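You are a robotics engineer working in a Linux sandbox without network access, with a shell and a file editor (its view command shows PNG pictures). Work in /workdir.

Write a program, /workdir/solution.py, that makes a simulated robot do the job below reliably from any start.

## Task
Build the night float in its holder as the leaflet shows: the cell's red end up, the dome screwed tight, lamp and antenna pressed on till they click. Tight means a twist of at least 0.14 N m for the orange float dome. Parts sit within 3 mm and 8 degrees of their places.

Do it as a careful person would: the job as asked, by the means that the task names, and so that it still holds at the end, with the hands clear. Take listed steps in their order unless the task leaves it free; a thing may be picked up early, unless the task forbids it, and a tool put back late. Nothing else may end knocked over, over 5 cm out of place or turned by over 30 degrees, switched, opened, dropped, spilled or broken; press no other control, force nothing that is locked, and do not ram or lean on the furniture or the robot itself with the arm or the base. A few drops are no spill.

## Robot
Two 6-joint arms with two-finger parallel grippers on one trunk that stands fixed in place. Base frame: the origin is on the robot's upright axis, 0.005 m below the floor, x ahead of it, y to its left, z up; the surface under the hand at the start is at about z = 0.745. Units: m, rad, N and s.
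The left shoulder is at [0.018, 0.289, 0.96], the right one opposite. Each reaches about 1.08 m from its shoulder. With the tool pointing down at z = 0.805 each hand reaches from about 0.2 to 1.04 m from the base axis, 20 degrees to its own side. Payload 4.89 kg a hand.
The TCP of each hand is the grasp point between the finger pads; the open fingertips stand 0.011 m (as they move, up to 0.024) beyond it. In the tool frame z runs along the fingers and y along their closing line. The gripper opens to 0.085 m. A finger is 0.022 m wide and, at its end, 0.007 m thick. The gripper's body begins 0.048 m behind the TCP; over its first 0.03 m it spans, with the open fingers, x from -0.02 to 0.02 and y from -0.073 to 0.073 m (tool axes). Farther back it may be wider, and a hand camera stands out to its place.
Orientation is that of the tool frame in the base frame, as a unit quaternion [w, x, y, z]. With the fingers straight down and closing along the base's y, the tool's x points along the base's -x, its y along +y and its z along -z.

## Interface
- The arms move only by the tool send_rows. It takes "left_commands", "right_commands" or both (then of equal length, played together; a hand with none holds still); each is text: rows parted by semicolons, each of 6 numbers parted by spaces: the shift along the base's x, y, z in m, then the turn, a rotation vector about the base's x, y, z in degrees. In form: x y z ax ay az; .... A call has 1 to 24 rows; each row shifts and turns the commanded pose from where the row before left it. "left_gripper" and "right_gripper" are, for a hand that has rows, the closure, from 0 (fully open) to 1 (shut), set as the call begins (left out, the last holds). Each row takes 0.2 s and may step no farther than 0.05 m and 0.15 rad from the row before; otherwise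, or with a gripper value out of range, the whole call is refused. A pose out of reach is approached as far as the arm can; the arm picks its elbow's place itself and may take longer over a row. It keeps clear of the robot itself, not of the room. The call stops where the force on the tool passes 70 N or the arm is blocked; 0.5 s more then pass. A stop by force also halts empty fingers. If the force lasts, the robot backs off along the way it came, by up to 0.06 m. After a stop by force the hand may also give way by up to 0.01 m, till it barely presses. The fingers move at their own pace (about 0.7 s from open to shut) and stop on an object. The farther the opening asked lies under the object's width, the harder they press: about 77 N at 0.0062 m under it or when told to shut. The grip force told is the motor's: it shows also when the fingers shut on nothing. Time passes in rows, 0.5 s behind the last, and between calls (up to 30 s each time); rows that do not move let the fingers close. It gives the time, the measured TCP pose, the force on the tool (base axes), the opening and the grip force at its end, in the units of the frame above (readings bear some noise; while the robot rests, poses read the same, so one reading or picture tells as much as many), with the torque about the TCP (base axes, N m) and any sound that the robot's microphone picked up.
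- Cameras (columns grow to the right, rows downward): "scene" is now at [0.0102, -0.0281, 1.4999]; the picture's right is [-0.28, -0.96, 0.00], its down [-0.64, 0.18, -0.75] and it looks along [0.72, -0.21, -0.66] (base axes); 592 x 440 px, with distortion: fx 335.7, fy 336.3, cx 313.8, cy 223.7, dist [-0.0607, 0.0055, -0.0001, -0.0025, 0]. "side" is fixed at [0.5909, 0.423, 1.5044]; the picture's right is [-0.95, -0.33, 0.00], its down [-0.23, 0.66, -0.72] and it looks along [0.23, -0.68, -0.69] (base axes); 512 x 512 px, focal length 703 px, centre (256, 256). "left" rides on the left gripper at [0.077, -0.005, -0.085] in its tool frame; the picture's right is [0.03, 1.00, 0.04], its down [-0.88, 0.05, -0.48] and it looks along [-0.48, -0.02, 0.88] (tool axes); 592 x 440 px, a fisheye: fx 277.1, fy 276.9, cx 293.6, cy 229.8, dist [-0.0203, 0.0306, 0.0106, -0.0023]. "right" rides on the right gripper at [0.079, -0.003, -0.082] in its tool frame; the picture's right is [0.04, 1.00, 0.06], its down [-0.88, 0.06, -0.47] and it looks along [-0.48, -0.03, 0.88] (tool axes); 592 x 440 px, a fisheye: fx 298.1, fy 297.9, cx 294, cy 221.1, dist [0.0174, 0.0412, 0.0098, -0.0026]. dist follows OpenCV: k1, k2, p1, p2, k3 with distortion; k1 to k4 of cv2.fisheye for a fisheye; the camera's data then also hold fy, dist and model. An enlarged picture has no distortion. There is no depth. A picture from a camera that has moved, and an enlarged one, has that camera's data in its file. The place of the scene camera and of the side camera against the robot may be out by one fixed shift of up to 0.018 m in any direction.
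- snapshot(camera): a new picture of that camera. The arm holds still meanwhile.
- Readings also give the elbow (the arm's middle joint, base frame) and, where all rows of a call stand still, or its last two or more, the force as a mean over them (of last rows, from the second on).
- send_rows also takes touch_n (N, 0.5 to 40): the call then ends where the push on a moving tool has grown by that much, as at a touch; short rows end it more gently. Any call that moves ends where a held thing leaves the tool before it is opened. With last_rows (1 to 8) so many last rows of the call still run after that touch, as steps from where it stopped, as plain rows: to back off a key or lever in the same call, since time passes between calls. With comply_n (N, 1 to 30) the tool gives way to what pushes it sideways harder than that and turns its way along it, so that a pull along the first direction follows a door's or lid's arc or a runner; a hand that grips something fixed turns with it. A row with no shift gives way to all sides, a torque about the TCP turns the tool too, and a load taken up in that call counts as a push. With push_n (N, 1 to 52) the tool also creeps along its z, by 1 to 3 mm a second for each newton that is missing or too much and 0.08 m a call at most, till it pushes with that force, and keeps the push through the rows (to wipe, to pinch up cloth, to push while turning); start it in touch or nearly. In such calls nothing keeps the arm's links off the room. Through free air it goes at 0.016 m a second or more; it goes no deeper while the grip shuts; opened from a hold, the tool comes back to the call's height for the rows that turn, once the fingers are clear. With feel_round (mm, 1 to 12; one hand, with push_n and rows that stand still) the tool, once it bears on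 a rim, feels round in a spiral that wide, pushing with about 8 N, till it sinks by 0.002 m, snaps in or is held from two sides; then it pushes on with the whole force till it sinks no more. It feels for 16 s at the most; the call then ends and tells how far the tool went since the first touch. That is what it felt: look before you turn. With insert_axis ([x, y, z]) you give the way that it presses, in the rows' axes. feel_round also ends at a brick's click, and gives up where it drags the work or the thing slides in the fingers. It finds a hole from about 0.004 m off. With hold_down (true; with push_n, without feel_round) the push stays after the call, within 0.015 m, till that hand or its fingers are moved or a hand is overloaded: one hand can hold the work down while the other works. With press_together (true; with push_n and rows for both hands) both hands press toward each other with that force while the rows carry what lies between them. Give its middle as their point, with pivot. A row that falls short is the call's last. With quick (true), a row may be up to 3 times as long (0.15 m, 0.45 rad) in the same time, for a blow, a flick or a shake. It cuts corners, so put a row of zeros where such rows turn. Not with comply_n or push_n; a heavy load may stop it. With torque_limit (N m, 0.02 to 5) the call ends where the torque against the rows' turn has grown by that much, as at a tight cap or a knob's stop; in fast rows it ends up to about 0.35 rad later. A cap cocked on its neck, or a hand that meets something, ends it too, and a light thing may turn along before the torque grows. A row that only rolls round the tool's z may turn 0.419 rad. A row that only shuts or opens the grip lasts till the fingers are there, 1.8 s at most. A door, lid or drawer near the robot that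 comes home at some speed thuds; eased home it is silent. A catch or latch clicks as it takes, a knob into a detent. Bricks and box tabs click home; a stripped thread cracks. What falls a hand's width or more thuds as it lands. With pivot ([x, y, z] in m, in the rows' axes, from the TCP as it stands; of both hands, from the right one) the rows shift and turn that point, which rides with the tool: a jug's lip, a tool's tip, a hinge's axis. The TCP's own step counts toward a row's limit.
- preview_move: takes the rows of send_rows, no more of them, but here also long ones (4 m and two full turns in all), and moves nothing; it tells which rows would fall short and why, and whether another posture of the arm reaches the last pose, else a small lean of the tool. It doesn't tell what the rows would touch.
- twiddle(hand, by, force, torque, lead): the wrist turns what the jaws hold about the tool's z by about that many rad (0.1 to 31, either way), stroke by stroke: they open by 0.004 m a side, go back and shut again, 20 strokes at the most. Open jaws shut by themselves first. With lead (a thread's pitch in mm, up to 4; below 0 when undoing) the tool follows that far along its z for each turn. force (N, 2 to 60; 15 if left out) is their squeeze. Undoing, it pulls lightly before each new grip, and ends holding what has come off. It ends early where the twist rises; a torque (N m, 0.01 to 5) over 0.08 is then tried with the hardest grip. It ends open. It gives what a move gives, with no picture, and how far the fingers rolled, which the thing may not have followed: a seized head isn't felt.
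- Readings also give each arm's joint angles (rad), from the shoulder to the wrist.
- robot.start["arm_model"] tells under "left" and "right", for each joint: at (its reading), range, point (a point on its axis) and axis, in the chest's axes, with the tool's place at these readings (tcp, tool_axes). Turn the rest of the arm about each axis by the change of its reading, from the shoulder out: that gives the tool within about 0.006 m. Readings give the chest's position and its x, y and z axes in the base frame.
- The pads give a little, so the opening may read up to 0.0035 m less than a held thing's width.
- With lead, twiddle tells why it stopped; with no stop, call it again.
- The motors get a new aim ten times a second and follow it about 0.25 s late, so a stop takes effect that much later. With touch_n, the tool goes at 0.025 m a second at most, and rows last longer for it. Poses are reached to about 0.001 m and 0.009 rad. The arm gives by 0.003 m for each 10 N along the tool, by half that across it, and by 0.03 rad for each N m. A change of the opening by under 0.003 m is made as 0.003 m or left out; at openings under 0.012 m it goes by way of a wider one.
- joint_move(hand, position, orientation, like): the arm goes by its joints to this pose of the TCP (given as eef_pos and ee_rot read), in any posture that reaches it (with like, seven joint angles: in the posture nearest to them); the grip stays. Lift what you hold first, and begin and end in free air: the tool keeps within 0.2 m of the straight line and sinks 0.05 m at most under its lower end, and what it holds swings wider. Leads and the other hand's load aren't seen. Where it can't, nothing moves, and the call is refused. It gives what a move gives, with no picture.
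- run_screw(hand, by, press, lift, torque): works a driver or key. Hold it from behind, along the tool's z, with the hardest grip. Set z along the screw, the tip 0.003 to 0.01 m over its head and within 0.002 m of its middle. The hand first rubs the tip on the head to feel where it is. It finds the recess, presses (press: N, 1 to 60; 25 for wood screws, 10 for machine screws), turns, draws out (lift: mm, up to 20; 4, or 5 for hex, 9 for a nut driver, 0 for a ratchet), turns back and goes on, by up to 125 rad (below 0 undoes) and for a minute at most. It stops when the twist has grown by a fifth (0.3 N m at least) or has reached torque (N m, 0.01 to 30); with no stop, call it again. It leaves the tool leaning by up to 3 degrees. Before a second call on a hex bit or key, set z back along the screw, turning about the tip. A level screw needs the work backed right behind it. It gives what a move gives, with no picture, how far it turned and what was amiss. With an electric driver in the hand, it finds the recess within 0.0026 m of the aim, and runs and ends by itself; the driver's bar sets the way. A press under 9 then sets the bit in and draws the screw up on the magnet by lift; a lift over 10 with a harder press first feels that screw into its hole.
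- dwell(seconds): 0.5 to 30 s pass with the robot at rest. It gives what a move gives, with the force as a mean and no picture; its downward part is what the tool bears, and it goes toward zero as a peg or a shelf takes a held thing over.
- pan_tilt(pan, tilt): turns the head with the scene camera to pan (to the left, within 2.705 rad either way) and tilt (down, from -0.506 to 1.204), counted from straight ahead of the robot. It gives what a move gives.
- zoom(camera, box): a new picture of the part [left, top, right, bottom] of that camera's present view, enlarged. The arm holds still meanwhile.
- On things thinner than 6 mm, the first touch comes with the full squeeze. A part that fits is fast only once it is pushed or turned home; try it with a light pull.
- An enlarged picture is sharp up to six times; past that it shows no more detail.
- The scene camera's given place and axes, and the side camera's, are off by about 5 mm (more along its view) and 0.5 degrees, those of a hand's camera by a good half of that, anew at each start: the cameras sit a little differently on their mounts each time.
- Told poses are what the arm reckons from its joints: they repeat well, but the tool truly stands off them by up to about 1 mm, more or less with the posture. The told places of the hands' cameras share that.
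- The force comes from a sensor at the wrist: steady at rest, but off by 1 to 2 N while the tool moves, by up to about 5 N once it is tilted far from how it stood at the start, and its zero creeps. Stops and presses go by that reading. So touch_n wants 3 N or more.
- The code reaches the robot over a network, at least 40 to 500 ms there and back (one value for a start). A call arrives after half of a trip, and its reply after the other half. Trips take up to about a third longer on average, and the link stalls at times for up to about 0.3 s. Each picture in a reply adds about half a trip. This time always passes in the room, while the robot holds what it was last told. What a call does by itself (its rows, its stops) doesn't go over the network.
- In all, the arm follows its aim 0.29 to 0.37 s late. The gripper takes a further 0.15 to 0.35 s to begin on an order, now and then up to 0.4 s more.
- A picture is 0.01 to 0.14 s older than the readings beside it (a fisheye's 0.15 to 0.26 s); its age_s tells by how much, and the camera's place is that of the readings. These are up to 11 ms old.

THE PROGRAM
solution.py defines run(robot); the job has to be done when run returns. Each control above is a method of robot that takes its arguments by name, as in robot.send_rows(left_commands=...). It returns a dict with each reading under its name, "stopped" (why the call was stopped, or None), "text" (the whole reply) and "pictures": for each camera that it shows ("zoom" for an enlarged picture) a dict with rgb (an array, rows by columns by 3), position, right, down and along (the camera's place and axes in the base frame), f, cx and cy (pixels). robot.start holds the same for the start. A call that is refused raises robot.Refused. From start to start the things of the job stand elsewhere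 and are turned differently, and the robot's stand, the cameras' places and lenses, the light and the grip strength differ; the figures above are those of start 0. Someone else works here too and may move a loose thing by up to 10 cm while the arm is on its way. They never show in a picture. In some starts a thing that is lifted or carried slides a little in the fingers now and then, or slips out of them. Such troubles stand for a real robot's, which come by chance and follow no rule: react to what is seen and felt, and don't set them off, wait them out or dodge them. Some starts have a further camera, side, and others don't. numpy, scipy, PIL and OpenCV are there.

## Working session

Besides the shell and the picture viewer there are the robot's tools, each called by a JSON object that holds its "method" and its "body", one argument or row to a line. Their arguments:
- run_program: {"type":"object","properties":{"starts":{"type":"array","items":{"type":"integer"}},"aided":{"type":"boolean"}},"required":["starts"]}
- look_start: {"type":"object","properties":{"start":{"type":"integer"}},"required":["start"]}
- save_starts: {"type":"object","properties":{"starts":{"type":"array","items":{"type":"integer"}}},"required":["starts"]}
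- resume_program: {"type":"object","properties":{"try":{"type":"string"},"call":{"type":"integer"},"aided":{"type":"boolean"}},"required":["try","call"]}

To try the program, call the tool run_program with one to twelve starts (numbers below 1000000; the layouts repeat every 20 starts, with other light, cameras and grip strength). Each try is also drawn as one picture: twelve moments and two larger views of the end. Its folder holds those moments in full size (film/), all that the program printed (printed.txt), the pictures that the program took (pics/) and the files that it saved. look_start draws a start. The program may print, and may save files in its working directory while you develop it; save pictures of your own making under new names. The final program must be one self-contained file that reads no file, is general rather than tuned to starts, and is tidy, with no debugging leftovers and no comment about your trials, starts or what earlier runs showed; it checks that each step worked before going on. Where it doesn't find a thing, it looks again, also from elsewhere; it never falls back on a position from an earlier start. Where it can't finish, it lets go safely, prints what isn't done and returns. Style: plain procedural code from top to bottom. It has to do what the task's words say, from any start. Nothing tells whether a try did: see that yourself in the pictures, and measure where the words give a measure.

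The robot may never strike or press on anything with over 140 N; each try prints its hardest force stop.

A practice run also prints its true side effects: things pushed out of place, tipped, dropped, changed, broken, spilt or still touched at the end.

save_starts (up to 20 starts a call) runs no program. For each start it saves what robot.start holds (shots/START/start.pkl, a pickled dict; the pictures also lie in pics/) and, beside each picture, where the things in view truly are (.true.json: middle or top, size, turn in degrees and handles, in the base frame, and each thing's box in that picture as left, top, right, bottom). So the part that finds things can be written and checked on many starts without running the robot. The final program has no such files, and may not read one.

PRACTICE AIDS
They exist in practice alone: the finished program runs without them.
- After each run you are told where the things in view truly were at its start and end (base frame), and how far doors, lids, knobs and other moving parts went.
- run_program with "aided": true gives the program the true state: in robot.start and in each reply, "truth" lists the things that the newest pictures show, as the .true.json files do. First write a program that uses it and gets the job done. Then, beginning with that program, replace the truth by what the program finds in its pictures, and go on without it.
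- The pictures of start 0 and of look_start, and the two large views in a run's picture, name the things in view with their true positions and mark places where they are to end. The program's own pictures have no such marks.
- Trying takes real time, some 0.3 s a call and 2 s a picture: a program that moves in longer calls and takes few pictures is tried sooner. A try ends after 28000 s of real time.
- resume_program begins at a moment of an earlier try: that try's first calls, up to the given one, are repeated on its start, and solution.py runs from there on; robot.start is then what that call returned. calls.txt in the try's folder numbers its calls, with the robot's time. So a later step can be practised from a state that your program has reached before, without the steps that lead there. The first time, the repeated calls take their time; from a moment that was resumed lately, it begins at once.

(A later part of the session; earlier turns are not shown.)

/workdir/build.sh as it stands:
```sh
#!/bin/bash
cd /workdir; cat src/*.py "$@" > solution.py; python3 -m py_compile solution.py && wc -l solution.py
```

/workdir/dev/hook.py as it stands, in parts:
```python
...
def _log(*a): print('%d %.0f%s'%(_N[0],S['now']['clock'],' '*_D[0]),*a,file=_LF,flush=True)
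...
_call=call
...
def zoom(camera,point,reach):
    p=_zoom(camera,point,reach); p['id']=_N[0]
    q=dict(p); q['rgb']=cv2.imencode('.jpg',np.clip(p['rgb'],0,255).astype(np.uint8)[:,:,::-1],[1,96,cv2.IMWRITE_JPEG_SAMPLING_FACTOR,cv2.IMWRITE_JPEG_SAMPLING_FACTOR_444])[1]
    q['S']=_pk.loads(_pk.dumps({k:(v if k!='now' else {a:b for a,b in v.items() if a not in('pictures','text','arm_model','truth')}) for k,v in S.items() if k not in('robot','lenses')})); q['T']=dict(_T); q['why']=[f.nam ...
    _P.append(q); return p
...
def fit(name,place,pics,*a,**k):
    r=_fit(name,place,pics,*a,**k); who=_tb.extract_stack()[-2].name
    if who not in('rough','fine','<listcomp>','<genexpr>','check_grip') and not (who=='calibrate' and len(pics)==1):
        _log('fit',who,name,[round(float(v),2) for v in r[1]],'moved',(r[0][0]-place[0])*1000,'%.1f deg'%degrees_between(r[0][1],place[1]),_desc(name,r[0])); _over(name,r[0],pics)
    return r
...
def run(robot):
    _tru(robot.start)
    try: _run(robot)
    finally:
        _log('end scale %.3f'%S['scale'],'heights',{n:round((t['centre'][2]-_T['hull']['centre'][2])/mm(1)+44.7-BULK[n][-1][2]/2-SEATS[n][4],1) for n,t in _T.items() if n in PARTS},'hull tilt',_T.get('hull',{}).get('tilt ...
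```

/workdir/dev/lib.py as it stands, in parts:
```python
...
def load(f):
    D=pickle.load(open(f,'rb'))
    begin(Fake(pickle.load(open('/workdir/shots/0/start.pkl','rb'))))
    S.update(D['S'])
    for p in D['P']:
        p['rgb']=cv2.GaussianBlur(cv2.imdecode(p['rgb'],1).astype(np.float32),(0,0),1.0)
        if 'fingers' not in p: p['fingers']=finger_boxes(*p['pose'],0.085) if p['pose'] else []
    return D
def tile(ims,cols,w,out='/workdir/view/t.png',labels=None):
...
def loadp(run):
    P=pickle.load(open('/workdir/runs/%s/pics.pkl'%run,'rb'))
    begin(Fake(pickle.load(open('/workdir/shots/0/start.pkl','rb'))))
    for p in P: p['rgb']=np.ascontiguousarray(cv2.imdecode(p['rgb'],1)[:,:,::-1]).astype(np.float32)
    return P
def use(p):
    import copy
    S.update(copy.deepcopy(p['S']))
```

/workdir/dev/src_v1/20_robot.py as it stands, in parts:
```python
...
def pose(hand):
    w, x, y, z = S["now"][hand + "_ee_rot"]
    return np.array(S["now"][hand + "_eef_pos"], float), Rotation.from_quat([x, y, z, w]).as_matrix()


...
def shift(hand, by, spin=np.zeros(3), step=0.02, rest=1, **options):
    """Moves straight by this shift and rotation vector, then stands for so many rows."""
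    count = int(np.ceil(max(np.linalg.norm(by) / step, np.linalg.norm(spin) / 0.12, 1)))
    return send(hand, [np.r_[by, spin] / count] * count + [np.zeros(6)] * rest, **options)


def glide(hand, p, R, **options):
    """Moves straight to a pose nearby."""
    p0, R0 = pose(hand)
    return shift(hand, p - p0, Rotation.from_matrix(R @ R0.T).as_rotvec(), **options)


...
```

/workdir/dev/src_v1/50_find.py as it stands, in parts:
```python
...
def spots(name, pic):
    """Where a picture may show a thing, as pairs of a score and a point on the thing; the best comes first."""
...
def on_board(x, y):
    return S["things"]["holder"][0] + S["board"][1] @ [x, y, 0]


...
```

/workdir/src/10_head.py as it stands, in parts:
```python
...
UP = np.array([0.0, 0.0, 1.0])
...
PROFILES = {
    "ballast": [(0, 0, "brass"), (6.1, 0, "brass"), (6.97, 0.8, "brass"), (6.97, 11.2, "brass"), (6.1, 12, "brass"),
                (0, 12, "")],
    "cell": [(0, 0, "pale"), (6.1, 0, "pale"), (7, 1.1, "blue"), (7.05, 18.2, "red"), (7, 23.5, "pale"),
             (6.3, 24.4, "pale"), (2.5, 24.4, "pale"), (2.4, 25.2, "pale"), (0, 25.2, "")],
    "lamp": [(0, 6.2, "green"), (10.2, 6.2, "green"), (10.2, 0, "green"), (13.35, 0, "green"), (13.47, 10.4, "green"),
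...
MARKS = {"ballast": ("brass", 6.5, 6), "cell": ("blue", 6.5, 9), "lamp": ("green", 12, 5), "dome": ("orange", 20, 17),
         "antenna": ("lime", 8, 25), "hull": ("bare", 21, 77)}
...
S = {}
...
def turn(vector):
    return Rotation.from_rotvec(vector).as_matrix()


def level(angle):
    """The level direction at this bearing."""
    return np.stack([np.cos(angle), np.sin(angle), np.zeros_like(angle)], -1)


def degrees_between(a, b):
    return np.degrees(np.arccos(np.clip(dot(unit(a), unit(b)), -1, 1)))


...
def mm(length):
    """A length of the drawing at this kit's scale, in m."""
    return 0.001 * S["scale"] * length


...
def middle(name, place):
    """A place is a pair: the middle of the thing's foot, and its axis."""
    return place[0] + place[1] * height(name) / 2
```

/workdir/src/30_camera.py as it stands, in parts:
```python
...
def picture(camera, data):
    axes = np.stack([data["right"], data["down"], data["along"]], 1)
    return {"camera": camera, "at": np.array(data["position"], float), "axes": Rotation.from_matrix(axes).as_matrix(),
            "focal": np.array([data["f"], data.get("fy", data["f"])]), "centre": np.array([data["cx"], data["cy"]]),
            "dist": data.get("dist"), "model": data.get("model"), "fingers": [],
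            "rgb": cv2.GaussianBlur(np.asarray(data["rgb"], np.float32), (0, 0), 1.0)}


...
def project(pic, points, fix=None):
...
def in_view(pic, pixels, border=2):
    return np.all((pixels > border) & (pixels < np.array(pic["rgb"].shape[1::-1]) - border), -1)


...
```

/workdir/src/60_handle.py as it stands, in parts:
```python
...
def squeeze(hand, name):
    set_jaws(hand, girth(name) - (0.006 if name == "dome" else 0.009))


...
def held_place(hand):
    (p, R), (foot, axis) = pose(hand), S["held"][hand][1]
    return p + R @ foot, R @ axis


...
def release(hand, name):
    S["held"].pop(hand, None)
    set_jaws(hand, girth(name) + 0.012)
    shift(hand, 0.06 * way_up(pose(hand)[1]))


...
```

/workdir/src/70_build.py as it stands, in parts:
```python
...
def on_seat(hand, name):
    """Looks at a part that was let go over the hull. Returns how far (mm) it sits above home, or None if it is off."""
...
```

View /workdir/view/t.png

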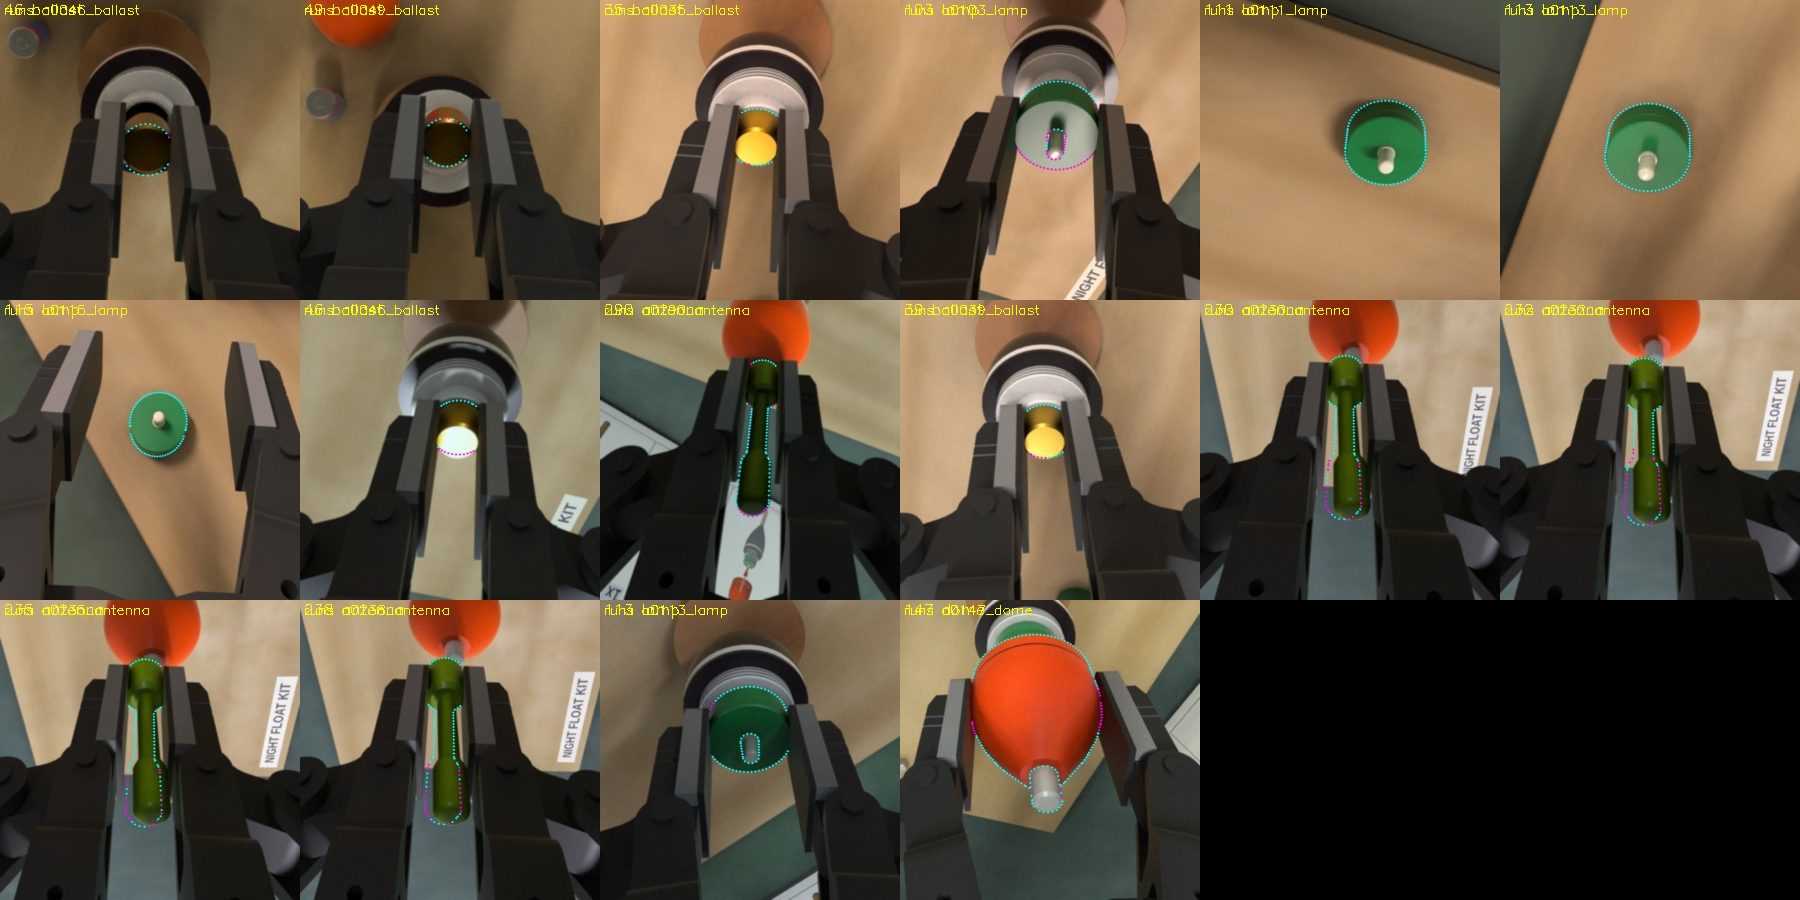

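```bash
cd /workdir && cat > dev/c6.py <<'EOF'
import pickle,sys,glob
for run in sys.argv[1:]:
    P=pickle.load(open(run+'/pics.pkl','rb')); last={}
    print('==',run)
    for p in P:
        for k in ('hull','board'):
            t=p['T'].get(k)
            if t:
                v=(t['centre'],t.get('tilt'),t.get('yaw',t.get('turn')))
                if k not in last or max(abs(a-b) for a,b in zip(v[0],last[k][0]))>0.0015 or v[1]!=last[k][1]: print(p['id'],p['why'],k,v); last[k]=v
print(P[-1]['T'].keys(), P[-1]['T']['hull'])
EOF
python3 dev/c6.py runs/016_start{5,17,8,6}; awk '$1>=128 && $1<=222' runs/016_start5/log.txt | cut -c1-200
```

```text
== runs/016_start5
5 find_kit hull ([0.67, -0.004, 0.797], 0, -86.0)
5 find_kit board ([0.67, -0.004, 0.758], 0, -86.0)
230 check_grip hull ([0.667, -0.003, 0.797], 0, -88.0)
230 check_grip board ([0.667, -0.003, 0.758], 0, -87.0)
== runs/016_start17
7 calibrate hull ([0.779, 0.073, 0.787], 0, -90.0)
7 calibrate board ([0.779, 0.073, 0.749], 0, -90.0)
240 check_grip hull ([0.777, 0.075, 0.787], 0, -90.0)
240 check_grip board ([0.777, 0.075, 0.749], 0, -91.0)
261 check_grip hull ([0.777, 0.075, 0.787], 1, -91.0)
265 inspect hull ([0.777, 0.075, 0.787], 0, -91.0)
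== runs/016_start8
5 find_kit hull ([0.732, -0.084, 0.787], 0, -91.0)
5 find_kit board ([0.732, -0.084, 0.749], 0, -91.0)
94 inspect hull ([0.734, -0.082, 0.787], 0, -91.0)
94 inspect board ([0.734, -0.082, 0.749], 0, -91.0)
== runs/016_start6
5 find_kit hull ([0.73, 0.002, 0.805], 0, -86.0)
7 calibrate board ([0.73, 0.002, 0.762], 0, -86.0)
dict_keys(['ballast', 'cell', 'lamp', 'dome', 'antenna', 'carton', 'hull', 'spool', 'ear', 'side', 'board', 'leaflet']) {'name': 'black float hull', 'centre': [0.729, 0.001, 0.805], 'size': [0.046, 0.046, 0.094], 'yaw': -87.0, 'tilt': 0, 'foot_top_z': [0.758, 0.852]}
128 256  pick right dome -> True 0.1s
131 260    grip dome sup 0.35 mid [670.9  -4.8 886.5] tilt 0.2 | err [-0.1  0.2 -0.5] true tilt 0
131 260   check_grip right -> False 0.1s
133 267   ! send_rows the force on the tool changed by as much as was as [] [670.8  -4.5 859. ] [0.4, 0.3, 0.4] -0.01 0.0424
134 267    grip dome sup 0.39 mid [670.5  -4.2 856.5] tilt 0.2 | err [ 0.5 -0.2 -0.5] true tilt 0
134 267   check_grip right -> False 0.1s
134 267   depth right -> 79.84 0.0s
134 267  offer right dome -> True 0.2s
140 277   fit inspect hull [0.42, 0.45] moved [0.  0.2 0. ] 0.1 deg mid [670.5  -3.9 797.6] tilt 0.1 | err [ 0.5 -0.9  0.6] true tilt 0
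140 277   recognise dome [0.99, 0.93] mid [670.6  -3.8 858. ] tilt 0.1 | err [ 0.6 -0.8  1. ] true tilt 0 0.2s
140 277  on_seat right dome -> 5.42 0.4s
145 294   hold_hull left -> 1.396 0.0s
201 459   ! send_rows the torque grew by the amount asked; the commanded [] [670.7  -4.1 857.3] [1.1, 0.6, -0.7] -0.1 0.0429
206 470   ! send_rows the torque grew by the amount asked; the commanded [] [670.4  -4.1 857.4] [-0.2, -1.1, 0.5] 0.02 0.0432
214 488  screw right dome -> True 0.3s
218 497   fit inspect hull [0.44, 0.51] moved [ 0.1 -0.2  0. ] 0.1 deg mid [670.6  -4.1 797.6] tilt 0.1 | err [ 0.6 -0.1  0.6] true tilt 0
218 497   recognise dome [0.95, 0.95] mid [670.5  -4.2 852.8] tilt 0.1 | err [ 0.5 -0.2  0.8] true tilt 0 0.2s
218 497  on_seat right dome -> 0.1369 0.5s
218 497 install dome -> None 1.6s
222 504   recognise antenna [0.85, 0.99] mid [ 638.3 -188.3  780.7] tilt 0.0 | err [ 0.3 -0.3  0.7] true tilt 0 0.1s
222 504  locate antenna right -> True 0.2s
222 504  plan_grasp right antenna -> ([ 638.3 -188.3  781.4], R(z [ 0.  0. -1.] x [-0.2 -1.   0. ]), 0.02881) 0.0s
```

```bash
cd /workdir && g(){ awk -v a=$2 -v b=$3 '$1>=a && $1<=b' runs/016_start$1/log.txt | cut -c1-200; echo; }; g 8 70 100; g 17 228 282; cat > dev/res.py <<'EOF'

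# ======== resume helper
def _restore(robot,run,call_id):
    P=_pk.load(open('/workdir/runs/%s/pics.pkl'%run,'rb')); p=[q for q in P if q['id']<=call_id][-1]
    st=_pk.load(open('/workdir/runs/%s/start.pkl'%run,'rb')) if 0 else None
    S.clear(); S.update(p['S']); S.update(robot=robot,now=robot.start); _N[0]=call_id
    S['lenses']={c:picture(c,_call('snapshot',camera=c)['pictures'][c]) for c in ('scene','left','right')}
    _T.update(p['T']); _N[0]+=3
EOF
cat > dev/r1.py <<'EOF'
_c2=call
def call(control,**a):
    r=_c2(control,**a); _log(control,np.array(r['right_eef_pos'])*1000,r['right_wrist_force'],r['right_ft_torque'],r['right_gripper_width'],[(k,_T[k]['centre'],_T[k]['tilt']) for k in ('antenna','board')]); return r
def run(robot):
    _restore(robot,'016_start5',224)
    zoom('scene',on_board(0,0),0.4)
    p,R=pose('right'); p=np.array([.6382,-.1881,.7814])
    glide('right',p,R,step=0.005,touch_n=5)
    squeeze('right','antenna')
    for i in range(6): shift('right',0.002*UP)
EOF
./build.sh dev/hook.py dev/res.py dev/r1.py
```

```text
71 133   fit inspect hull [0.84, 0.81] moved [ 0.3 -0.1 -0. ] 0.2 deg mid [732.3 -84.4 786.5] tilt 0.2 | err [ 0.3 -0.4 -0.5] true tilt 0
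73 135   in_bore right cell -> True 0.0s
73 135  on_seat right cell -> 0 0.3s
73 135 install cell -> None 4.5s
77 142   recognise lamp [0.35, 0.92] mid [ 803.6 -219.6  753.7] tilt 0.0 | err [ 0.6 -0.6 -0.3] true tilt 0 1.6s
79 148   recognise lamp [0.35, 0.91, 0.9] mid [ 803.4 -219.7  753.7] tilt 0.0 | err [ 0.4 -0.7 -0.3] true tilt 0 2.4s
79 148  locate lamp right -> True 4.1s
79 148  plan_grasp right lamp -> ([ 803.4 -219.7  771.2], R(z [ 0.  0. -1.] x [-0.6  0.8  0. ]), 0.04108) 0.0s
81 152   fit pick lamp [0.88] moved [-0.1  0.  -0. ] 0.0 deg mid [ 803.4 -219.7  753.7] tilt 0.0 | err [ 0.4 -0.7 -0.3] true tilt 0
84 160  pick right lamp -> True 0.1s
87 163    grip lamp sup 0.52 mid [732.  -84.6 845. ] tilt 0.6 | err [ 0.  -0.6 -0. ] true tilt 1
87 163   check_grip right -> False 0.1s
89 167   ! send_rows the force on the tool changed by as much as was as [] [732.3 -83.4 851.9] [0.0, 0.4, 1.1] 0.0 0.0252
90 167    grip lamp sup 0.64 mid [732.1 -83.3 833.4] tilt 0.3 | err [ 0.1 -0.3 -0.6] true tilt 1
90 167   check_grip right -> False 0.1s
90 167   depth right -> 85.16 0.0s
90 167  offer right lamp -> True 0.2s
96 177   fit inspect hull [0.74, 0.75] moved [ 1.9  1.8 -0. ] 0.1 deg mid [734.1 -82.5 786.5] tilt 0.1 | err [ 0.1 -0.5 -0.5] true tilt 0
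96 177   recognise lamp [0.85, 0.83] mid [734.3 -82.2 832.5] tilt 0.3 | err [ 0.3 -0.2 -1.5] true tilt 0 0.1s
96 177  on_seat right lamp -> 0.9781 0.4s
97 179    ! send_rows None [] [734.5 -82.2 924.2] [0.0, 0.0, -0.3] -0.01 0.0108
98 182   ! send_rows None [] [734.5 -82.  864.1] [-0.4, -0.3, 0.2] 0.0 0.0108
99 184   ! send_rows None [] [734.9 -81.9 865. ] [0.2, 0.2, 0.0] -0.01 0.0108
100 186   ! send_rows the force on the tool changed by as much as was as [] [734.9 -82.  858.9] [0.1, 0.0, 0.9] -0.01 0.0108

228 470  screw right dome -> True 0.3s
232 478   fit inspect hull [0.4, 0.47] moved [ 0.  -0.1  0. ] 0.2 deg mid [778.5  73.4 786.8] tilt 0.2 | err [ 0.5  0.4 -0.2] true tilt 0
232 478   recognise dome [0.96, 0.96] mid [778.4  73.3 840.3] tilt 0.4 | err [0.4 0.3 0.3] true tilt 0 0.2s
232 478  on_seat right dome -> 1.26 0.5s
232 478 install dome -> None 3.2s
232 478  plan_grasp right antenna -> ([ 728.5 -104.7  772.5], R(z [ 0.  0. -1.] x [-0.5 -0.9  0. ]), 0.02816) 0.0s
234 482   fit pick antenna [0.94] moved [ 0.3 -0.2 -0. ] 0.0 deg mid [ 728.8 -104.9  770.6] tilt 0.0 | err [ 0.8  0.1 -0.4] true tilt 0
237 489  pick right antenna -> True 0.1s
240 492    grip antenna sup 0.81 mid [778.2  73.4 895.4] tilt 0.4 | err [ 0.2  0.4 -0.6] true tilt 1
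240 492   check_grip right -> False 0.1s
242 495   ! send_rows the force on the tool changed by as much as was as [] [778.5  73.7 891.5] [0.3, -0.7, 0.9] -0.01 0.0124
243 495    grip antenna sup 0.86 mid [778.4  73.3 889.2] tilt 0.3 | err [-0.6  0.3 -0.8] true tilt 1
243 495   check_grip right -> False 0.1s
243 495   depth right -> 126.6 0.0s
246 498    grip antenna sup 0.80 mid [778.4  74.6 895.3] tilt 0.4 | err [-0.6 -0.4 -0.7] true tilt 1
246 498   check_grip right -> False 0.1s
248 501   ! send_rows the force on the tool changed by as much as was as [] [778.6  74.2 891.7] [0.4, -0.6, 1.4] 0.01 0.0124
249 501    grip antenna sup 0.82 mid [778.5  73.8 889.4] tilt 0.3 | err [-0.5 -0.2 -0.6] true tilt 1
249 501   check_grip right -> False 0.1s
249 501   depth right -> 126.8 0.0s
252 503    grip antenna sup 0.88 mid [779.8  73.4 895.5] tilt 0.4 | err [-0.2  0.4 -0.5] true tilt 1
252 503   check_grip right -> False 0.1s
254 506   ! send_rows the force on the tool changed by as much as was as [] [780.6  74.4 891.6] [0.1, -0.3, 0.7] -0.01 0.0124
255 506    grip antenna sup 0.79 mid [780.5  74.  889.3] tilt 0.3 | err [-0.5  0.  -0.7] true tilt 1
255 506   check_grip right -> False 0.1s
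255 506   depth right -> 126.7 0.0s
258 509    grip antenna sup 0.87 mid [776.2  74.  895. ] tilt 0.4 | err [ 0.2 -0.   0. ] true tilt 1
258 509   check_grip right -> False 0.1s
260 513   ! send_rows the force on the tool changed by as much as was as [] [776.7  74.3 884.5] [0.4, -0.4, 1.5] 0.0 0.0124
261 513    grip antenna sup 0.77 mid [776.6  73.9 882.2] tilt 0.3 | err [ 0.6 -0.1 -0.8] true tilt 1
261 513   check_grip right -> False 0.1s
261 513   depth right -> 119.2 0.0s
261 513  offer right antenna -> True 0.7s
267 522   fit inspect hull [0.71, 0.65] moved [-1.4  1.2  0. ] 0.3 deg mid [777.1  74.8 786.8] tilt 0.3 | err [ 0.1 -0.2 -0.2] true tilt 0
267 522   recognise antenna [0.94, 0.93] mid [776.6  74.9 882.2] tilt 0.3 | err [-0.4 -0.1 -0.8] true tilt 0 0.1s
267 522  on_seat right antenna -> 3.013 0.4s
268 525    ! send_rows None [] [776.6  74.9 996.5] [1.0, -0.5, 0.3] -0.02 0.0
269 528   ! send_rows None [] [776.2  75.  936.9] [0.3, -0.9, 1.1] 0.0 0.0
270 529   ! send_rows None [] [776.2  74.9 936.9] [0.4, -0.4, 0.4] 0.01 0.0
271 531   ! send_rows the force on the tool changed by as much as was as [] [776.3  74.9 932.6] [0.4, -0.3, 0.9] 0.0 0.0
272 532   ! send_rows None [] [777.   74.8 932.6] [0.7, 0.0, 3.7] 0.0 0.0
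273 533   ! send_rows None [] [777.1  74.9 932.4] [0.4, -0.2, 6.9] 0.01 0.0
274 534   ! send_rows None [] [776.5  75.1 932.3] [0.9, -0.4, 10.8] 0.01 0.0
275 535   ! send_rows None [] [777.   75.7 932.1] [1.0, -0.5, 14.4] 0.01 0.0
276 536   ! send_rows None [] [776.5  75.2 932.1] [0.9, -0.8, 15.7] 0.0 0.0
277 537   ! send_rows None [] [776.1  75.7 931.9] [0.7, -0.5, 19.2] 0.01 0.0
278 538   ! send_rows None [] [777.1  75.4 931.6] [0.6, -0.4, 22.5] 0.01 0.0
279 540   ! send_rows None [] [777.1  75.2 931.5] [1.0, -0.3, 25.7] 0.01 0.0
280 541   ! send_rows None [] [776.4  75.6 931.5] [0.6, -0.7, 29.7] 0.0 0.0
281 542   ! send_rows None [] [776.6  75.4 931.4] [0.7, -0.5, 33.0] 0.0 0.0
282 543   ! send_rows None ['snap'] [777.   75.2 930.5] [0.9, -0.6, 34.7] 0.01 0.0

1430 solution.py
```

{"method": "resume_program", "body": {
  "try": "016_start5",
  "call": 224,
  "aided": true
}}

```text
start 5: the program crashed; ended at 509 s after 4 calls; force stops 0; side effects: the hand isn't clear of nf antenna; picture: runs/017_start5/film.png
truly, at the start (base frame, m): brass ballast middle [0.641, 0.101, 0.759], turned -164.0 degrees; blue cell middle [0.597, 0.018, 0.766], turned 31.0 degrees; green lamp insert middle [0.691, -0.064, 0.763], turned 127.0 degrees; orange float dome middle [0.725, -0.126, 0.777], turned 135.0 degrees; lime antenna middle [0.638, -0.188, 0.78], turned -112.0 degrees; black float hull middle [0.67, -0.004, 0.797], turned -86.0 degrees; night float kit board middle [0.67, -0.004, 0.758], turned -86.0 degrees
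truly, at the end (base frame, m): brass ballast middle [0.67, -0.004, 0.808], turned -169.0 degrees; blue cell middle [0.67, -0.004, 0.827], turned 17.0 degrees; green lamp insert middle [0.67, -0.004, 0.844], turned 136.0 degrees; orange float dome middle [0.67, -0.004, 0.852], turned -51.0 degrees; lime antenna middle [0.638, -0.188, 0.78], turned -112.0 degrees; black float hull middle [0.67, -0.004, 0.797], turned -87.0 degrees; night float kit board middle [0.67, -0.004, 0.758], turned -86.0 degrees; night float leaflet middle [0.956, 0.047, 0.868], turned -85.0 degrees
truly, parts that move: card box left side turns from 90 (shut) to 0 (open) degrees: 0 at the start, 0 to 0 on the way, 0 at the end; card box left front ear turns from 90 (shut) to 0 (open) degrees: 0 at the start, 0 to 0 on the way, 0 at the end; card box left back ear turns from 90 (shut) to 0 (open) degrees: 0 at the start, 0 to 0 on the way, 0 at the end
Traceback (most recent call last):
  File "solution.py", line 1426, in run
    zoom('scene',on_board(0,0),0.4)
    ~~~~^^^^^^^^^^^^^^^^^^^^^^^^^^^
  File "solution.py", line 1361, in zoom
    p=_zoom(camera,point,reach); p['id']=_N[0]
  File "solution.py", line 423, in zoom
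    pic = picture(camera, call("zoom", camera=camera, box=box)["pictures"]["zoom"])
                          ~~~~^^^^^^^^^^^^^^^^^^^^^^^^^^^^^^^^
  File "solution.py", line 1423, in call
    r=_c2(control,**a); _log(control,np.array(r['right_eef_pos'])*1000,r['right_wrist_force'],r['right_ft_torque'],r['right_gripper_width'],[(k,_T[k]['centre'],_T[k]['tilt']) for k in ('antenna','board')]); return r
                                              ~^^^^^^^^^^^^^^^^^
KeyError: 'right_eef_pos'
```

```bash
cd /workdir && sed -i "s/r=_c2(control,\*\*a); _log/r0=_c2(control,**a); r=S['now']; _log/; s/; return r$/; return r0/" dev/r1.py && sed -i "s/    for i in range(6): shift('right',0.002\*UP)/    shift('right',0.06*UP,step=0.015); shift('right',0.06*UP,step=0.015); shift('right',np.array([0.03,0.18,0.03]))/" dev/r1.py && ./build.sh dev/hook.py dev/res.py dev/r1.py
```

```text
1430 solution.py
```

{"method": "resume_program", "body": {
  "try": "016_start5",
  "call": 224,
  "aided": true
}}

```text
start 5: the program ran to its end; ended at 521 s after 9 calls; force stops 0; side effects: nf antenna is still touched; picture: runs/018_start5/film.png
truly, at the start (base frame, m): brass ballast middle [0.641, 0.101, 0.759], turned -164.0 degrees; blue cell middle [0.597, 0.018, 0.766], turned 31.0 degrees; green lamp insert middle [0.691, -0.064, 0.763], turned 127.0 degrees; orange float dome middle [0.725, -0.126, 0.777], turned 135.0 degrees; lime antenna middle [0.638, -0.188, 0.78], turned -112.0 degrees; black float hull middle [0.67, -0.004, 0.797], turned -86.0 degrees; night float kit board middle [0.67, -0.004, 0.758], turned -86.0 degrees
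truly, at the end (base frame, m): orange float dome middle [0.667, -0.003, 0.852], turned -52.0 degrees; lime antenna middle [0.668, -0.012, 0.93], turned -139.0 degrees; black float hull middle [0.667, -0.003, 0.797], turned -88.0 degrees; night float kit board middle [0.667, -0.003, 0.758], turned -87.0 degrees; night float leaflet middle [0.956, 0.047, 0.868], turned -85.0 degrees
```

```bash
cd /workdir && cat runs/018_start5/log.txt
```

```text
228 507 zoom [ 638.3 -188.1  841.5] [0.4, -0.2, 0.0] [0.03, 0.04, -0.01] 0.0289 [('antenna', [0.638, -0.188, 0.78], 0), ('board', [0.67, -0.004, 0.758], 0)]
229 512 send_rows [ 638.6 -187.9  782. ] [0.6, -1.0, 0.0] [0.16, 0.08, 0.01] 0.0289 [('antenna', [0.638, -0.188, 0.78], 0), ('board', [0.67, -0.004, 0.758], 0)]
230 514 send_rows [ 638.6 -187.9  782.4] [0.4, -0.3, 0.1] [0.05, 0.04, 0.01] 0.0127 [('antenna', [0.637, -0.191, 0.78], 1), ('board', [0.667, -0.003, 0.758], 0)]
231 516 send_rows [ 638.4 -188.2  841.3] [-0.1, 0.0, -0.5] [0.02, -0.02, 0.0] 0.0127 [('antenna', [0.637, -0.191, 0.839], 1), ('board', [0.667, -0.003, 0.758], 0)]
232 518 send_rows [ 638.3 -188.4  901.7] [1.1, -0.1, -0.7] [0.03, 0.14, 0.0] 0.0127 [('antenna', [0.637, -0.191, 0.899], 1), ('board', [0.667, -0.003, 0.758], 0)]
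233 521 send_rows [668.8  -8.7 932.1] [0.4, 0.6, -0.3] [-0.05, 0.05, -0.01] 0.0127 [('antenna', [0.668, -0.012, 0.93], 1), ('board', [0.667, -0.003, 0.758], 0)]
```

```bash
cd /workdir && sed -i "s/    squeeze('right','antenna')/    for d in (0.003,-0.001,0.012,-0.003,0.012,-0.004,0.012,-0.003,0.012,-0.005,0.012,-0.006,0.012,-0.009,0.016,-0.009,0.016,-0.009): set_jaws('right',girth('antenna')+d); _log(d,S['now']['right_finger_force'],_T['antenna']['yaw'])/" dev/r1.py && ./build.sh dev/hook.py dev/res.py dev/r1.py
```

```text
1430 solution.py
```

{"method": "resume_program", "body": {
  "try": "016_start5",
  "call": 224,
  "aided": true
}}

```text
start 5: the program ran to its end; ended at 554 s after 26 calls; force stops 0; side effects: none; picture: runs/019_start5/film.png
truly, at the start (base frame, m): brass ballast middle [0.641, 0.101, 0.759], turned -164.0 degrees; blue cell middle [0.597, 0.018, 0.766], turned 31.0 degrees; green lamp insert middle [0.691, -0.064, 0.763], turned 127.0 degrees; orange float dome middle [0.725, -0.126, 0.777], turned 135.0 degrees; lime antenna middle [0.638, -0.188, 0.78], turned -112.0 degrees; black float hull middle [0.67, -0.004, 0.797], turned -86.0 degrees; night float kit board middle [0.67, -0.004, 0.758], turned -86.0 degrees
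truly, at the end (base frame, m): orange float dome middle [0.668, -0.004, 0.852], turned -52.0 degrees; lime antenna middle [0.46, -0.427, 0.745], turned -42.0 degrees; black float hull middle [0.668, -0.004, 0.797], turned -88.0 degrees; night float kit board middle [0.668, -0.003, 0.758], turned -87.0 degrees; night float leaflet middle [0.956, 0.047, 0.868], turned -85.0 degrees
```

```bash
cd /workdir && cat runs/019_start5/log.txt
```

```text
228 507 zoom [ 638.3 -188.1  841.5] [0.4, -0.2, 0.0] [0.03, 0.04, -0.01] 0.0289 [('antenna', [0.638, -0.188, 0.78], 0), ('board', [0.67, -0.004, 0.758], 0)]
229 512 send_rows [ 638.7 -187.9  781.6] [0.8, -0.1, 0.6] [0.03, 0.11, 0.01] 0.0289 [('antenna', [0.638, -0.188, 0.78], 0), ('board', [0.67, -0.004, 0.758], 0)]
230 514 send_rows [ 638.9 -188.   781.8] [2.3, -1.0, 0.9] [0.07, 0.06, 0.0] 0.0161 [('antenna', [0.638, -0.189, 0.78], 0), ('board', [0.669, -0.003, 0.758], 0)]
230 514 0.003 0.6 -131.0
231 516 send_rows [ 638.8 -188.   781.9] [-0.1, 0.0, 0.5] [0.0, 0.02, 0.0] 0.0127 [('antenna', [0.638, -0.191, 0.78], 0), ('board', [0.668, -0.003, 0.758], 0)]
231 516 -0.001 4.6 -137.0
232 518 send_rows [ 638.8 -188.   781.9] [0.0, -0.1, 0.0] [0.03, 0.0, 0.0] 0.0244 [('antenna', [0.638, -0.191, 0.78], 0), ('board', [0.668, -0.003, 0.758], 0)]
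232 518 0.012 0.1 -137.0
233 520 send_rows [ 639.  -188.1  781.8] [0.7, -0.3, 0.2] [-0.01, 0.0, 0.0] 0.0127 [('antenna', [0.638, -0.191, 0.78], 0), ('board', [0.668, -0.003, 0.758], 0)]
233 520 -0.003 21.1 -137.0
234 522 send_rows [ 639.  -188.1  781.8] [-0.3, 0.3, 0.5] [-0.02, -0.03, 0.0] 0.0252 [('antenna', [0.638, -0.191, 0.78], 0), ('board', [0.668, -0.003, 0.758], 0)]
234 522 0.012 0.1 -137.0
235 524 send_rows [ 639.  -188.1  781.9] [0.3, -0.5, 0.4] [0.05, 0.0, 0.0] 0.0127 [('antenna', [0.638, -0.191, 0.78], 0), ('board', [0.668, -0.003, 0.758], 0)]
235 524 -0.004 26.9 -137.0
236 526 send_rows [ 639.  -188.1  781.9] [0.0, 0.0, 0.1] [0.02, 0.0, 0.01] 0.0247 [('antenna', [0.638, -0.191, 0.78], 0), ('board', [0.668, -0.003, 0.758], 0)]
236 526 0.012 0.1 -137.0
237 528 send_rows [ 639.  -188.1  781.8] [-0.3, 0.0, 0.5] [0.02, -0.04, 0.01] 0.0127 [('antenna', [0.638, -0.191, 0.78], 0), ('board', [0.668, -0.003, 0.758], 0)]
237 528 -0.003 15.8 -137.0
238 530 send_rows [ 639.  -188.1  781.8] [-0.1, 0.1, 0.1] [0.0, -0.02, 0.0] 0.0252 [('antenna', [0.638, -0.191, 0.78], 0), ('board', [0.668, -0.003, 0.758], 0)]
238 530 0.012 0.1 -137.0
239 532 send_rows [ 639.1 -188.1  781.9] [0.1, 0.1, 0.5] [0.0, -0.02, 0.01] 0.0127 [('antenna', [0.638, -0.191, 0.78], 0), ('board', [0.668, -0.003, 0.758], 0)]
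239 532 -0.005 29.5 -137.0
240 533 send_rows [ 639.  -188.1  781.9] [0.1, 0.0, 0.1] [0.01, 0.01, 0.02] 0.0247 [('antenna', [0.638, -0.191, 0.78], 0), ('board', [0.668, -0.003, 0.758], 0)]
240 533 0.012 0.1 -137.0
241 536 send_rows [ 639.1 -188.1  781.9] [0.4, -0.1, 0.0] [-0.01, -0.04, 0.0] 0.0127 [('antenna', [0.638, -0.191, 0.78], 0), ('board', [0.668, -0.003, 0.758], 0)]
241 536 -0.006 42.3 -137.0
242 537 send_rows [ 639.1 -188.1  781.9] [-0.1, -0.2, 0.2] [0.05, -0.01, 0.0] 0.0247 [('antenna', [0.638, -0.191, 0.78], 0), ('board', [0.668, -0.003, 0.758], 0)]
242 537 0.012 0.1 -137.0
243 539 send_rows [ 639.2 -188.2  781.8] [0.6, -0.2, 0.7] [0.01, 0.02, 0.01] 0.0127 [('antenna', [0.638, -0.191, 0.78], 0), ('board', [0.668, -0.003, 0.758], 0)]
243 539 -0.009 58.0 -137.0
244 541 send_rows [ 639.2 -188.1  781.9] [0.0, 0.2, 0.0] [-0.01, 0.01, 0.0] 0.0283 [('antenna', [0.638, -0.191, 0.78], 0), ('board', [0.668, -0.003, 0.758], 0)]
244 541 0.016 0.0 -137.0
245 543 send_rows [ 639.2 -188.2  781.8] [0.3, 0.3, 0.1] [-0.04, 0.02, 0.01] 0.0127 [('antenna', [0.638, -0.191, 0.78], 0), ('board', [0.668, -0.003, 0.758], 0)]
245 543 -0.009 60.3 -137.0
246 545 send_rows [ 639.2 -188.2  781.9] [-0.1, 0.3, -0.1] [-0.03, -0.02, 0.01] 0.0283 [('antenna', [0.638, -0.191, 0.78], 0), ('board', [0.668, -0.003, 0.758], 0)]
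246 545 0.016 0.0 -137.0
247 547 send_rows [ 639.2 -188.2  781.8] [0.0, 0.0, 0.3] [0.01, -0.01, 0.0] 0.0127 [('antenna', [0.638, -0.191, 0.78], 0), ('board', [0.668, -0.003, 0.758], 0)]
247 547 -0.009 60.3 -137.0
248 549 send_rows [ 638.6 -188.3  841.8] [0.8, 0.6, -0.6] [-0.07, 0.1, -0.01] 0.0127 [('antenna', [0.638, -0.191, 0.84], 0), ('board', [0.668, -0.003, 0.758], 0)]
249 551 ! send_rows the held thing left the tool; the commanded pose i ['thud'] [ 638.5 -188.2  901.9] [0.3, 0.1, -0.7] 0.0 0.0031
249 551 send_rows [ 638.5 -188.2  901.9] [0.3, 0.1, -0.7] [0.02, 0.03, 0.0] 0.0031 [('antenna', [0.621, -0.309, 0.746], 90), ('board', [0.668, -0.003, 0.758], 0)]
250 554 send_rows [667.6  -8.  932.2] [-0.1, 0.0, -0.2] [0.02, -0.01, 0.0] 0.0031 [('antenna', [0.46, -0.427, 0.745], 93), ('board', [0.668, -0.003, 0.758], 0)]
```

```bash
cd /workdir && cat > dev/c7.py <<'EOF'
exec(open('/workdir/dev/lib.py').read())
ims=[];lab=[]
for r in (5,17,8,3,4,7,10,6):
    P=loadp('016_start%d'%r); n=0
    for p in P:
        if p['why'] not in('locate','pick'): continue
        use(p); q=S['things']['peg'][0]; c=project(p,q+0.004*UP)
        if not in_view(p,c,60) or n>=(4 if r in(5,17) else 2): continue
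        n+=1
        im=p['rgb'].astype(np.uint8).copy()
        for z in (0,8):
            for a in project(p,q+mm(z)*UP+mm(3.5)*level(np.arange(12)*np.pi/6)): cv2.circle(im,tuple(int(v) for v in a),1,(255,0,0),-1)
        c=np.clip(c.astype(int),150,im.shape[0]-150); ims.append(im[c[1]-150:c[1]+150,c[0]-150:c[0]+150]); lab.append('%d %d'%(r,p['id']))
tile(ims,6,300,labels=lab)
EOF
rm -f view/t.png; python3 dev/c7.py
```

```text
(no output)
```

View /workdir/view/t.png

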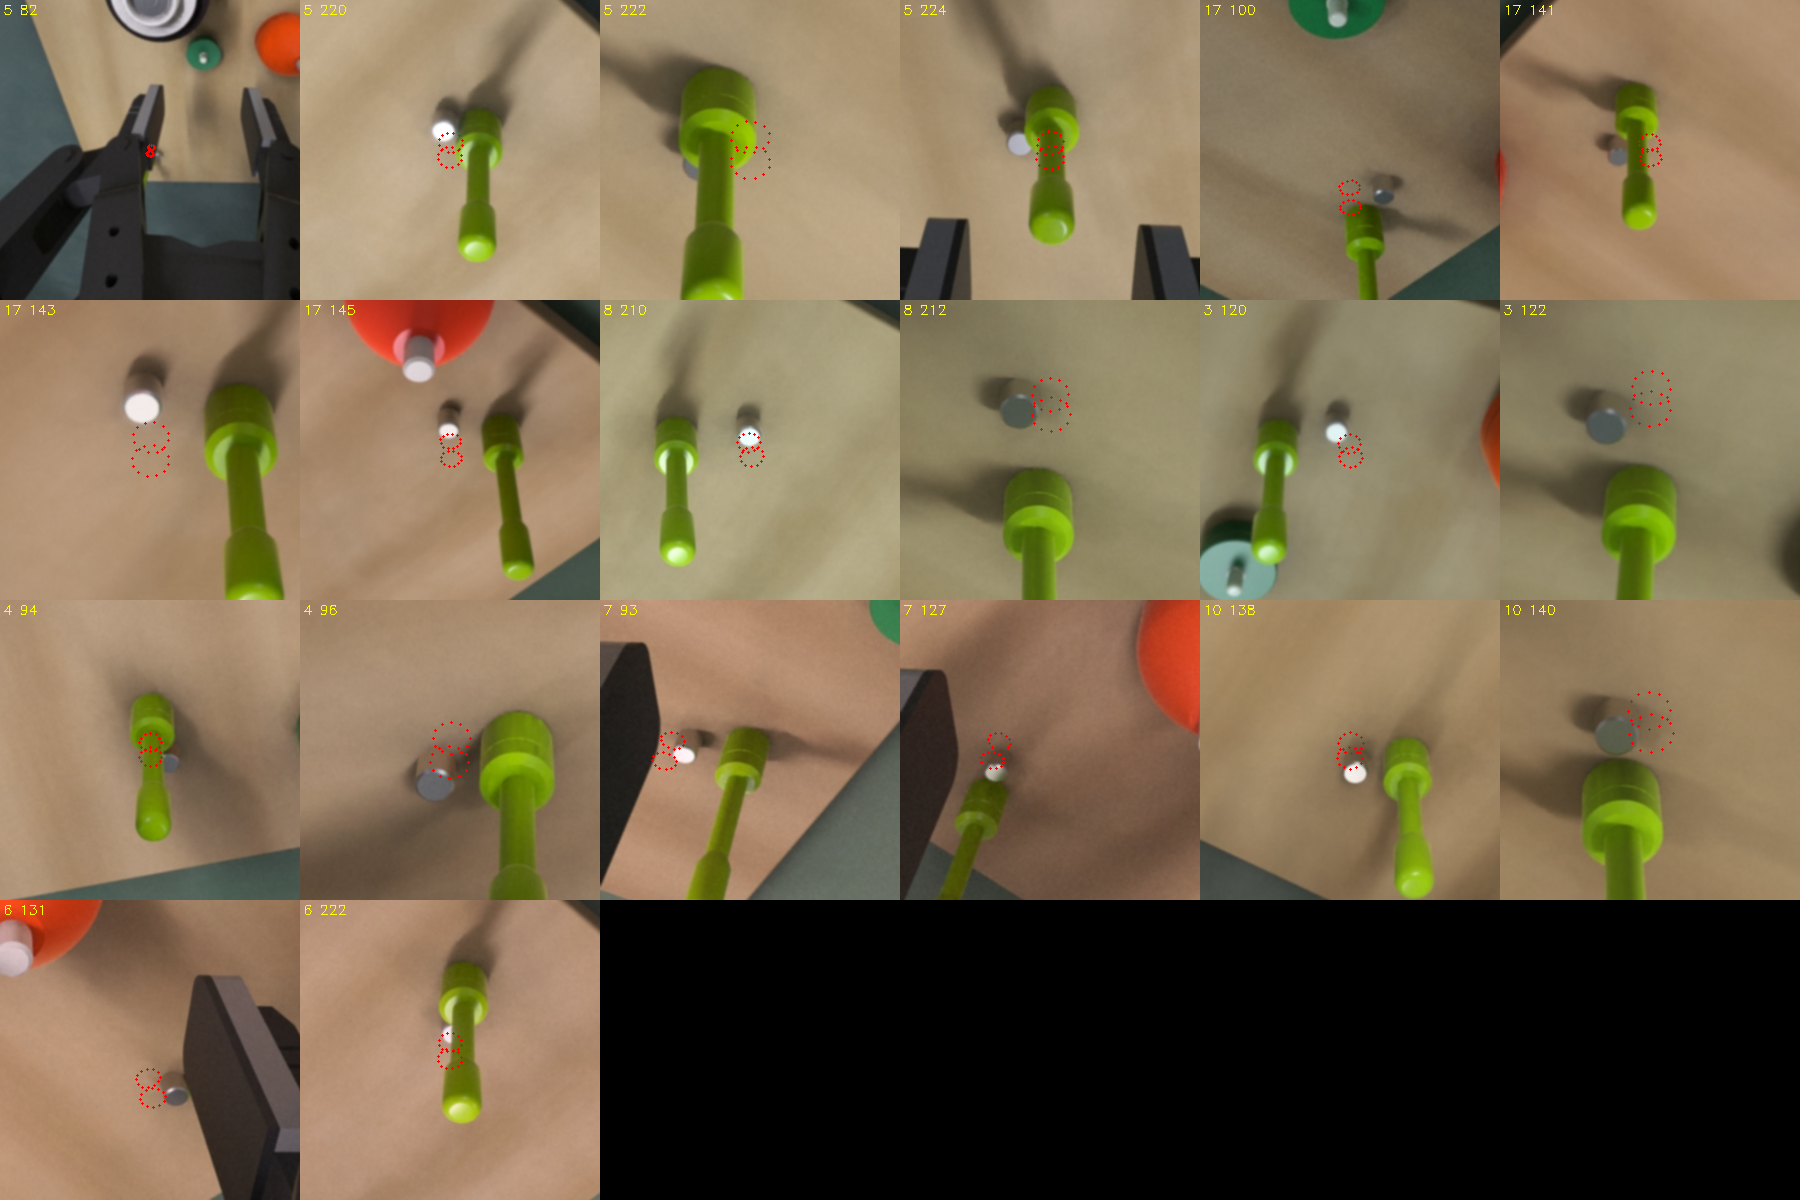

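```bash
cd /workdir && cat > dev/c8.py <<'EOF'
exec(open('/workdir/dev/lib.py').read())
PROFILES['peg']=[(0,7.6,'bare'),(3.5,7.6,'bare'),(3.5,8,'bare'),(0,8,'')]
_t=tint
def tint(f,rgb): return _t(f,rgb)-(_t('lime',rgb) if f=='bare' else 0)
MARKS['peg']=('bare',3.5,8)
for r in (0,1,3,4,5,6,7,8,9,10,17,41):
    P=loadp('016_start%d'%r); out=[]
    for p in P:
        if p['why'] not in('locate','pick'): continue
        use(p); q=S['things'].pop('peg')[0]; c=project(p,q+0.004*UP)
        if not in_view(p,c,60): continue
        sp=[x for s,x in spots('peg',p) if np.linalg.norm(x-q)<0.02]
        for x in sp[:2]:
            pl,sh=fit('peg',(x-mm(8)*UP,UP),[p],(2,1,1),(0.005,0.005,0.0001),0.0001)
            if sh[0]>0.6:
                B=p['T']['board']; Rb=turn(np.radians(B['yaw']+90)*UP)
                out.append(np.r_[((pl[0]-S['things']['holder'][0])@S['board'][1]/mm(1))[:2],((pl[0]-B['centre'])@Rb/mm(1))[:2]])
    if out: print(r,'scale %.3f'%S['scale'],'yaw %.1f true %.0f'%(np.degrees(S['yaw']),B['yaw']+90),len(out),np.median(out,0).round(1),np.std(out,0).round(1))
    for p in P:
        if p['why']!='check_grip': continue
        use(p); hand=p['camera']; name=S['held'][hand][0]
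        if P[P.index(p)-1]['why']!='pick' if 0 else [q for q in P if q['id']<p['id']][-1]['why']!='pick': continue
        d=((np.array(p['T'][name]['centre'])-middle(name,held_place(hand)))@pose(hand)[1]*1000).round(1); tl=degrees_between(held_place(hand)[1],UP)
        if np.abs(d).max()>1.5 or abs(p['T'][name]['tilt']-tl)>1.6: print('    ',r,p['id'],name,hand,d,p['T'][name]['tilt'],round(tl,1))
EOF
python3 dev/c8.py; awk '$1>=276 && $1<=287' runs/016_start3/log.txt | cut -c1-200
```

```text
0 scale 1.041 yaw -5.0 true -5 2 [ -36.3 -180.5  -35.9 -180.9] [0.1 0.3 0.1 0.3]
1 scale 0.944 yaw -1.7 true -1 2 [ -32.3 -180.   -34.1 -178.7] [0.2 0.9 0.2 0.9]
3 scale 0.964 yaw 16.7 true 17 5 [ -34.2 -182.4  -34.9 -182.8] [0.5 0.8 0.5 0.8]
     3 287 antenna right [ 0.2  0.9 -2.4] 0 0.1
4 scale 0.956 yaw -15.8 true -16 4 [ -35.8 -179.1  -35.3 -179.6] [0.4 0.4 0.4 0.4]
5 scale 0.985 yaw 3.0 true 4 1 [ -33.8 -180.4  -36.6 -179.8] [0. 0. 0. 0.]
     5 230 antenna right [1.6 0.4 0.1] 4 0.4
6 scale 1.053 yaw 4.6 true 4 1 [ -36.6 -181.8  -35.2 -182.1] [0. 0. 0. 0.]
7 scale 1.025 yaw -0.5 true -1 2 [ -35.9 -180.8  -34.1 -181.5] [0.1 0.1 0.1 0.1]
8 scale 0.936 yaw 0.0 true -1 3 [ -37.1 -180.4  -35.9 -182.5] [0.8 0.4 0.8 0.3]
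     8 131 dome right [-0.2  0.5 -1.6] 0 0.2
10 scale 1.037 yaw -4.8 true -5 3 [ -36.3 -177.7  -35.9 -177.5] [0.3 0.6 0.3 0.6]
17 scale 0.936 yaw -1.3 true 0 1 [ -33.4 -183.7  -37.9 -182.5] [0. 0. 0. 0.]
     17 46 ballast left [0.7 0.7 0.7] 180 0.2
41 scale 0.934 yaw -0.5 true -1 2 [ -36.8 -181.   -34.  -181.4] [0.8 2.7 0.8 3.2]
     41 79 cell right [ 0.8  0.1 -2.6] 1 0.2
279 579   fit inspect hull [0.4, 0.49] moved [ 0.2 -0.3  0. ] 0.2 deg mid [720.5 -67.6 800.3] tilt 0.2 | err [ 0.5 -0.6 -0.7] true tilt 0
279 579   recognise dome [0.94, 0.95] mid [720.4 -67.9 855.5] tilt 0.1 | err [ 0.4 -0.9  0.5] true tilt 0 0.2s
279 579  on_seat right dome -> 1.351 0.5s
279 579 install dome -> None 2.0s
279 579  plan_grasp right antenna -> ([ 751.6 -230.7  784.9], R(z [ 0.  0. -1.] x [-0.9 -0.5  0. ]), 0.02853) 0.0s
281 584   fit pick antenna [0.98] moved [ 0.  0. -0.] 0.0 deg mid [ 751.6 -230.6  783.6] tilt 0.0 | err [ 0.6 -0.6 -0.4] true tilt 0
284 591  pick right antenna -> True 0.1s
287 594    grip antenna sup 0.62 mid [719.8 -67.5 911.6] tilt 0.1 | err [ 0.8 -0.5 -2.4] true tilt 0
287 594   check_grip right -> False 0.1s
```

```bash
cd /workdir && cat > dev/r1.py <<'EOF'
_c2=call
def call(control,**a):
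    r0=_c2(control,**a); r=S['now']; _log(control,np.array(r['right_eef_pos'])*1000,r['right_wrist_force'],r['right_ft_torque'],r['right_gripper_width'],[(k,_T[k]['centre'],_T[k]['tilt']) for k in ('lamp','board')]); return r0
def run(robot):
    _restore(robot,'016_start8',90)
    zoom('scene',on_board(0,0),0.4)
    release('right','lamp')
    on_seat('right','lamp')
EOF
./build.sh dev/hook.py dev/res.py dev/r1.py
```

```text
1428 solution.py
```

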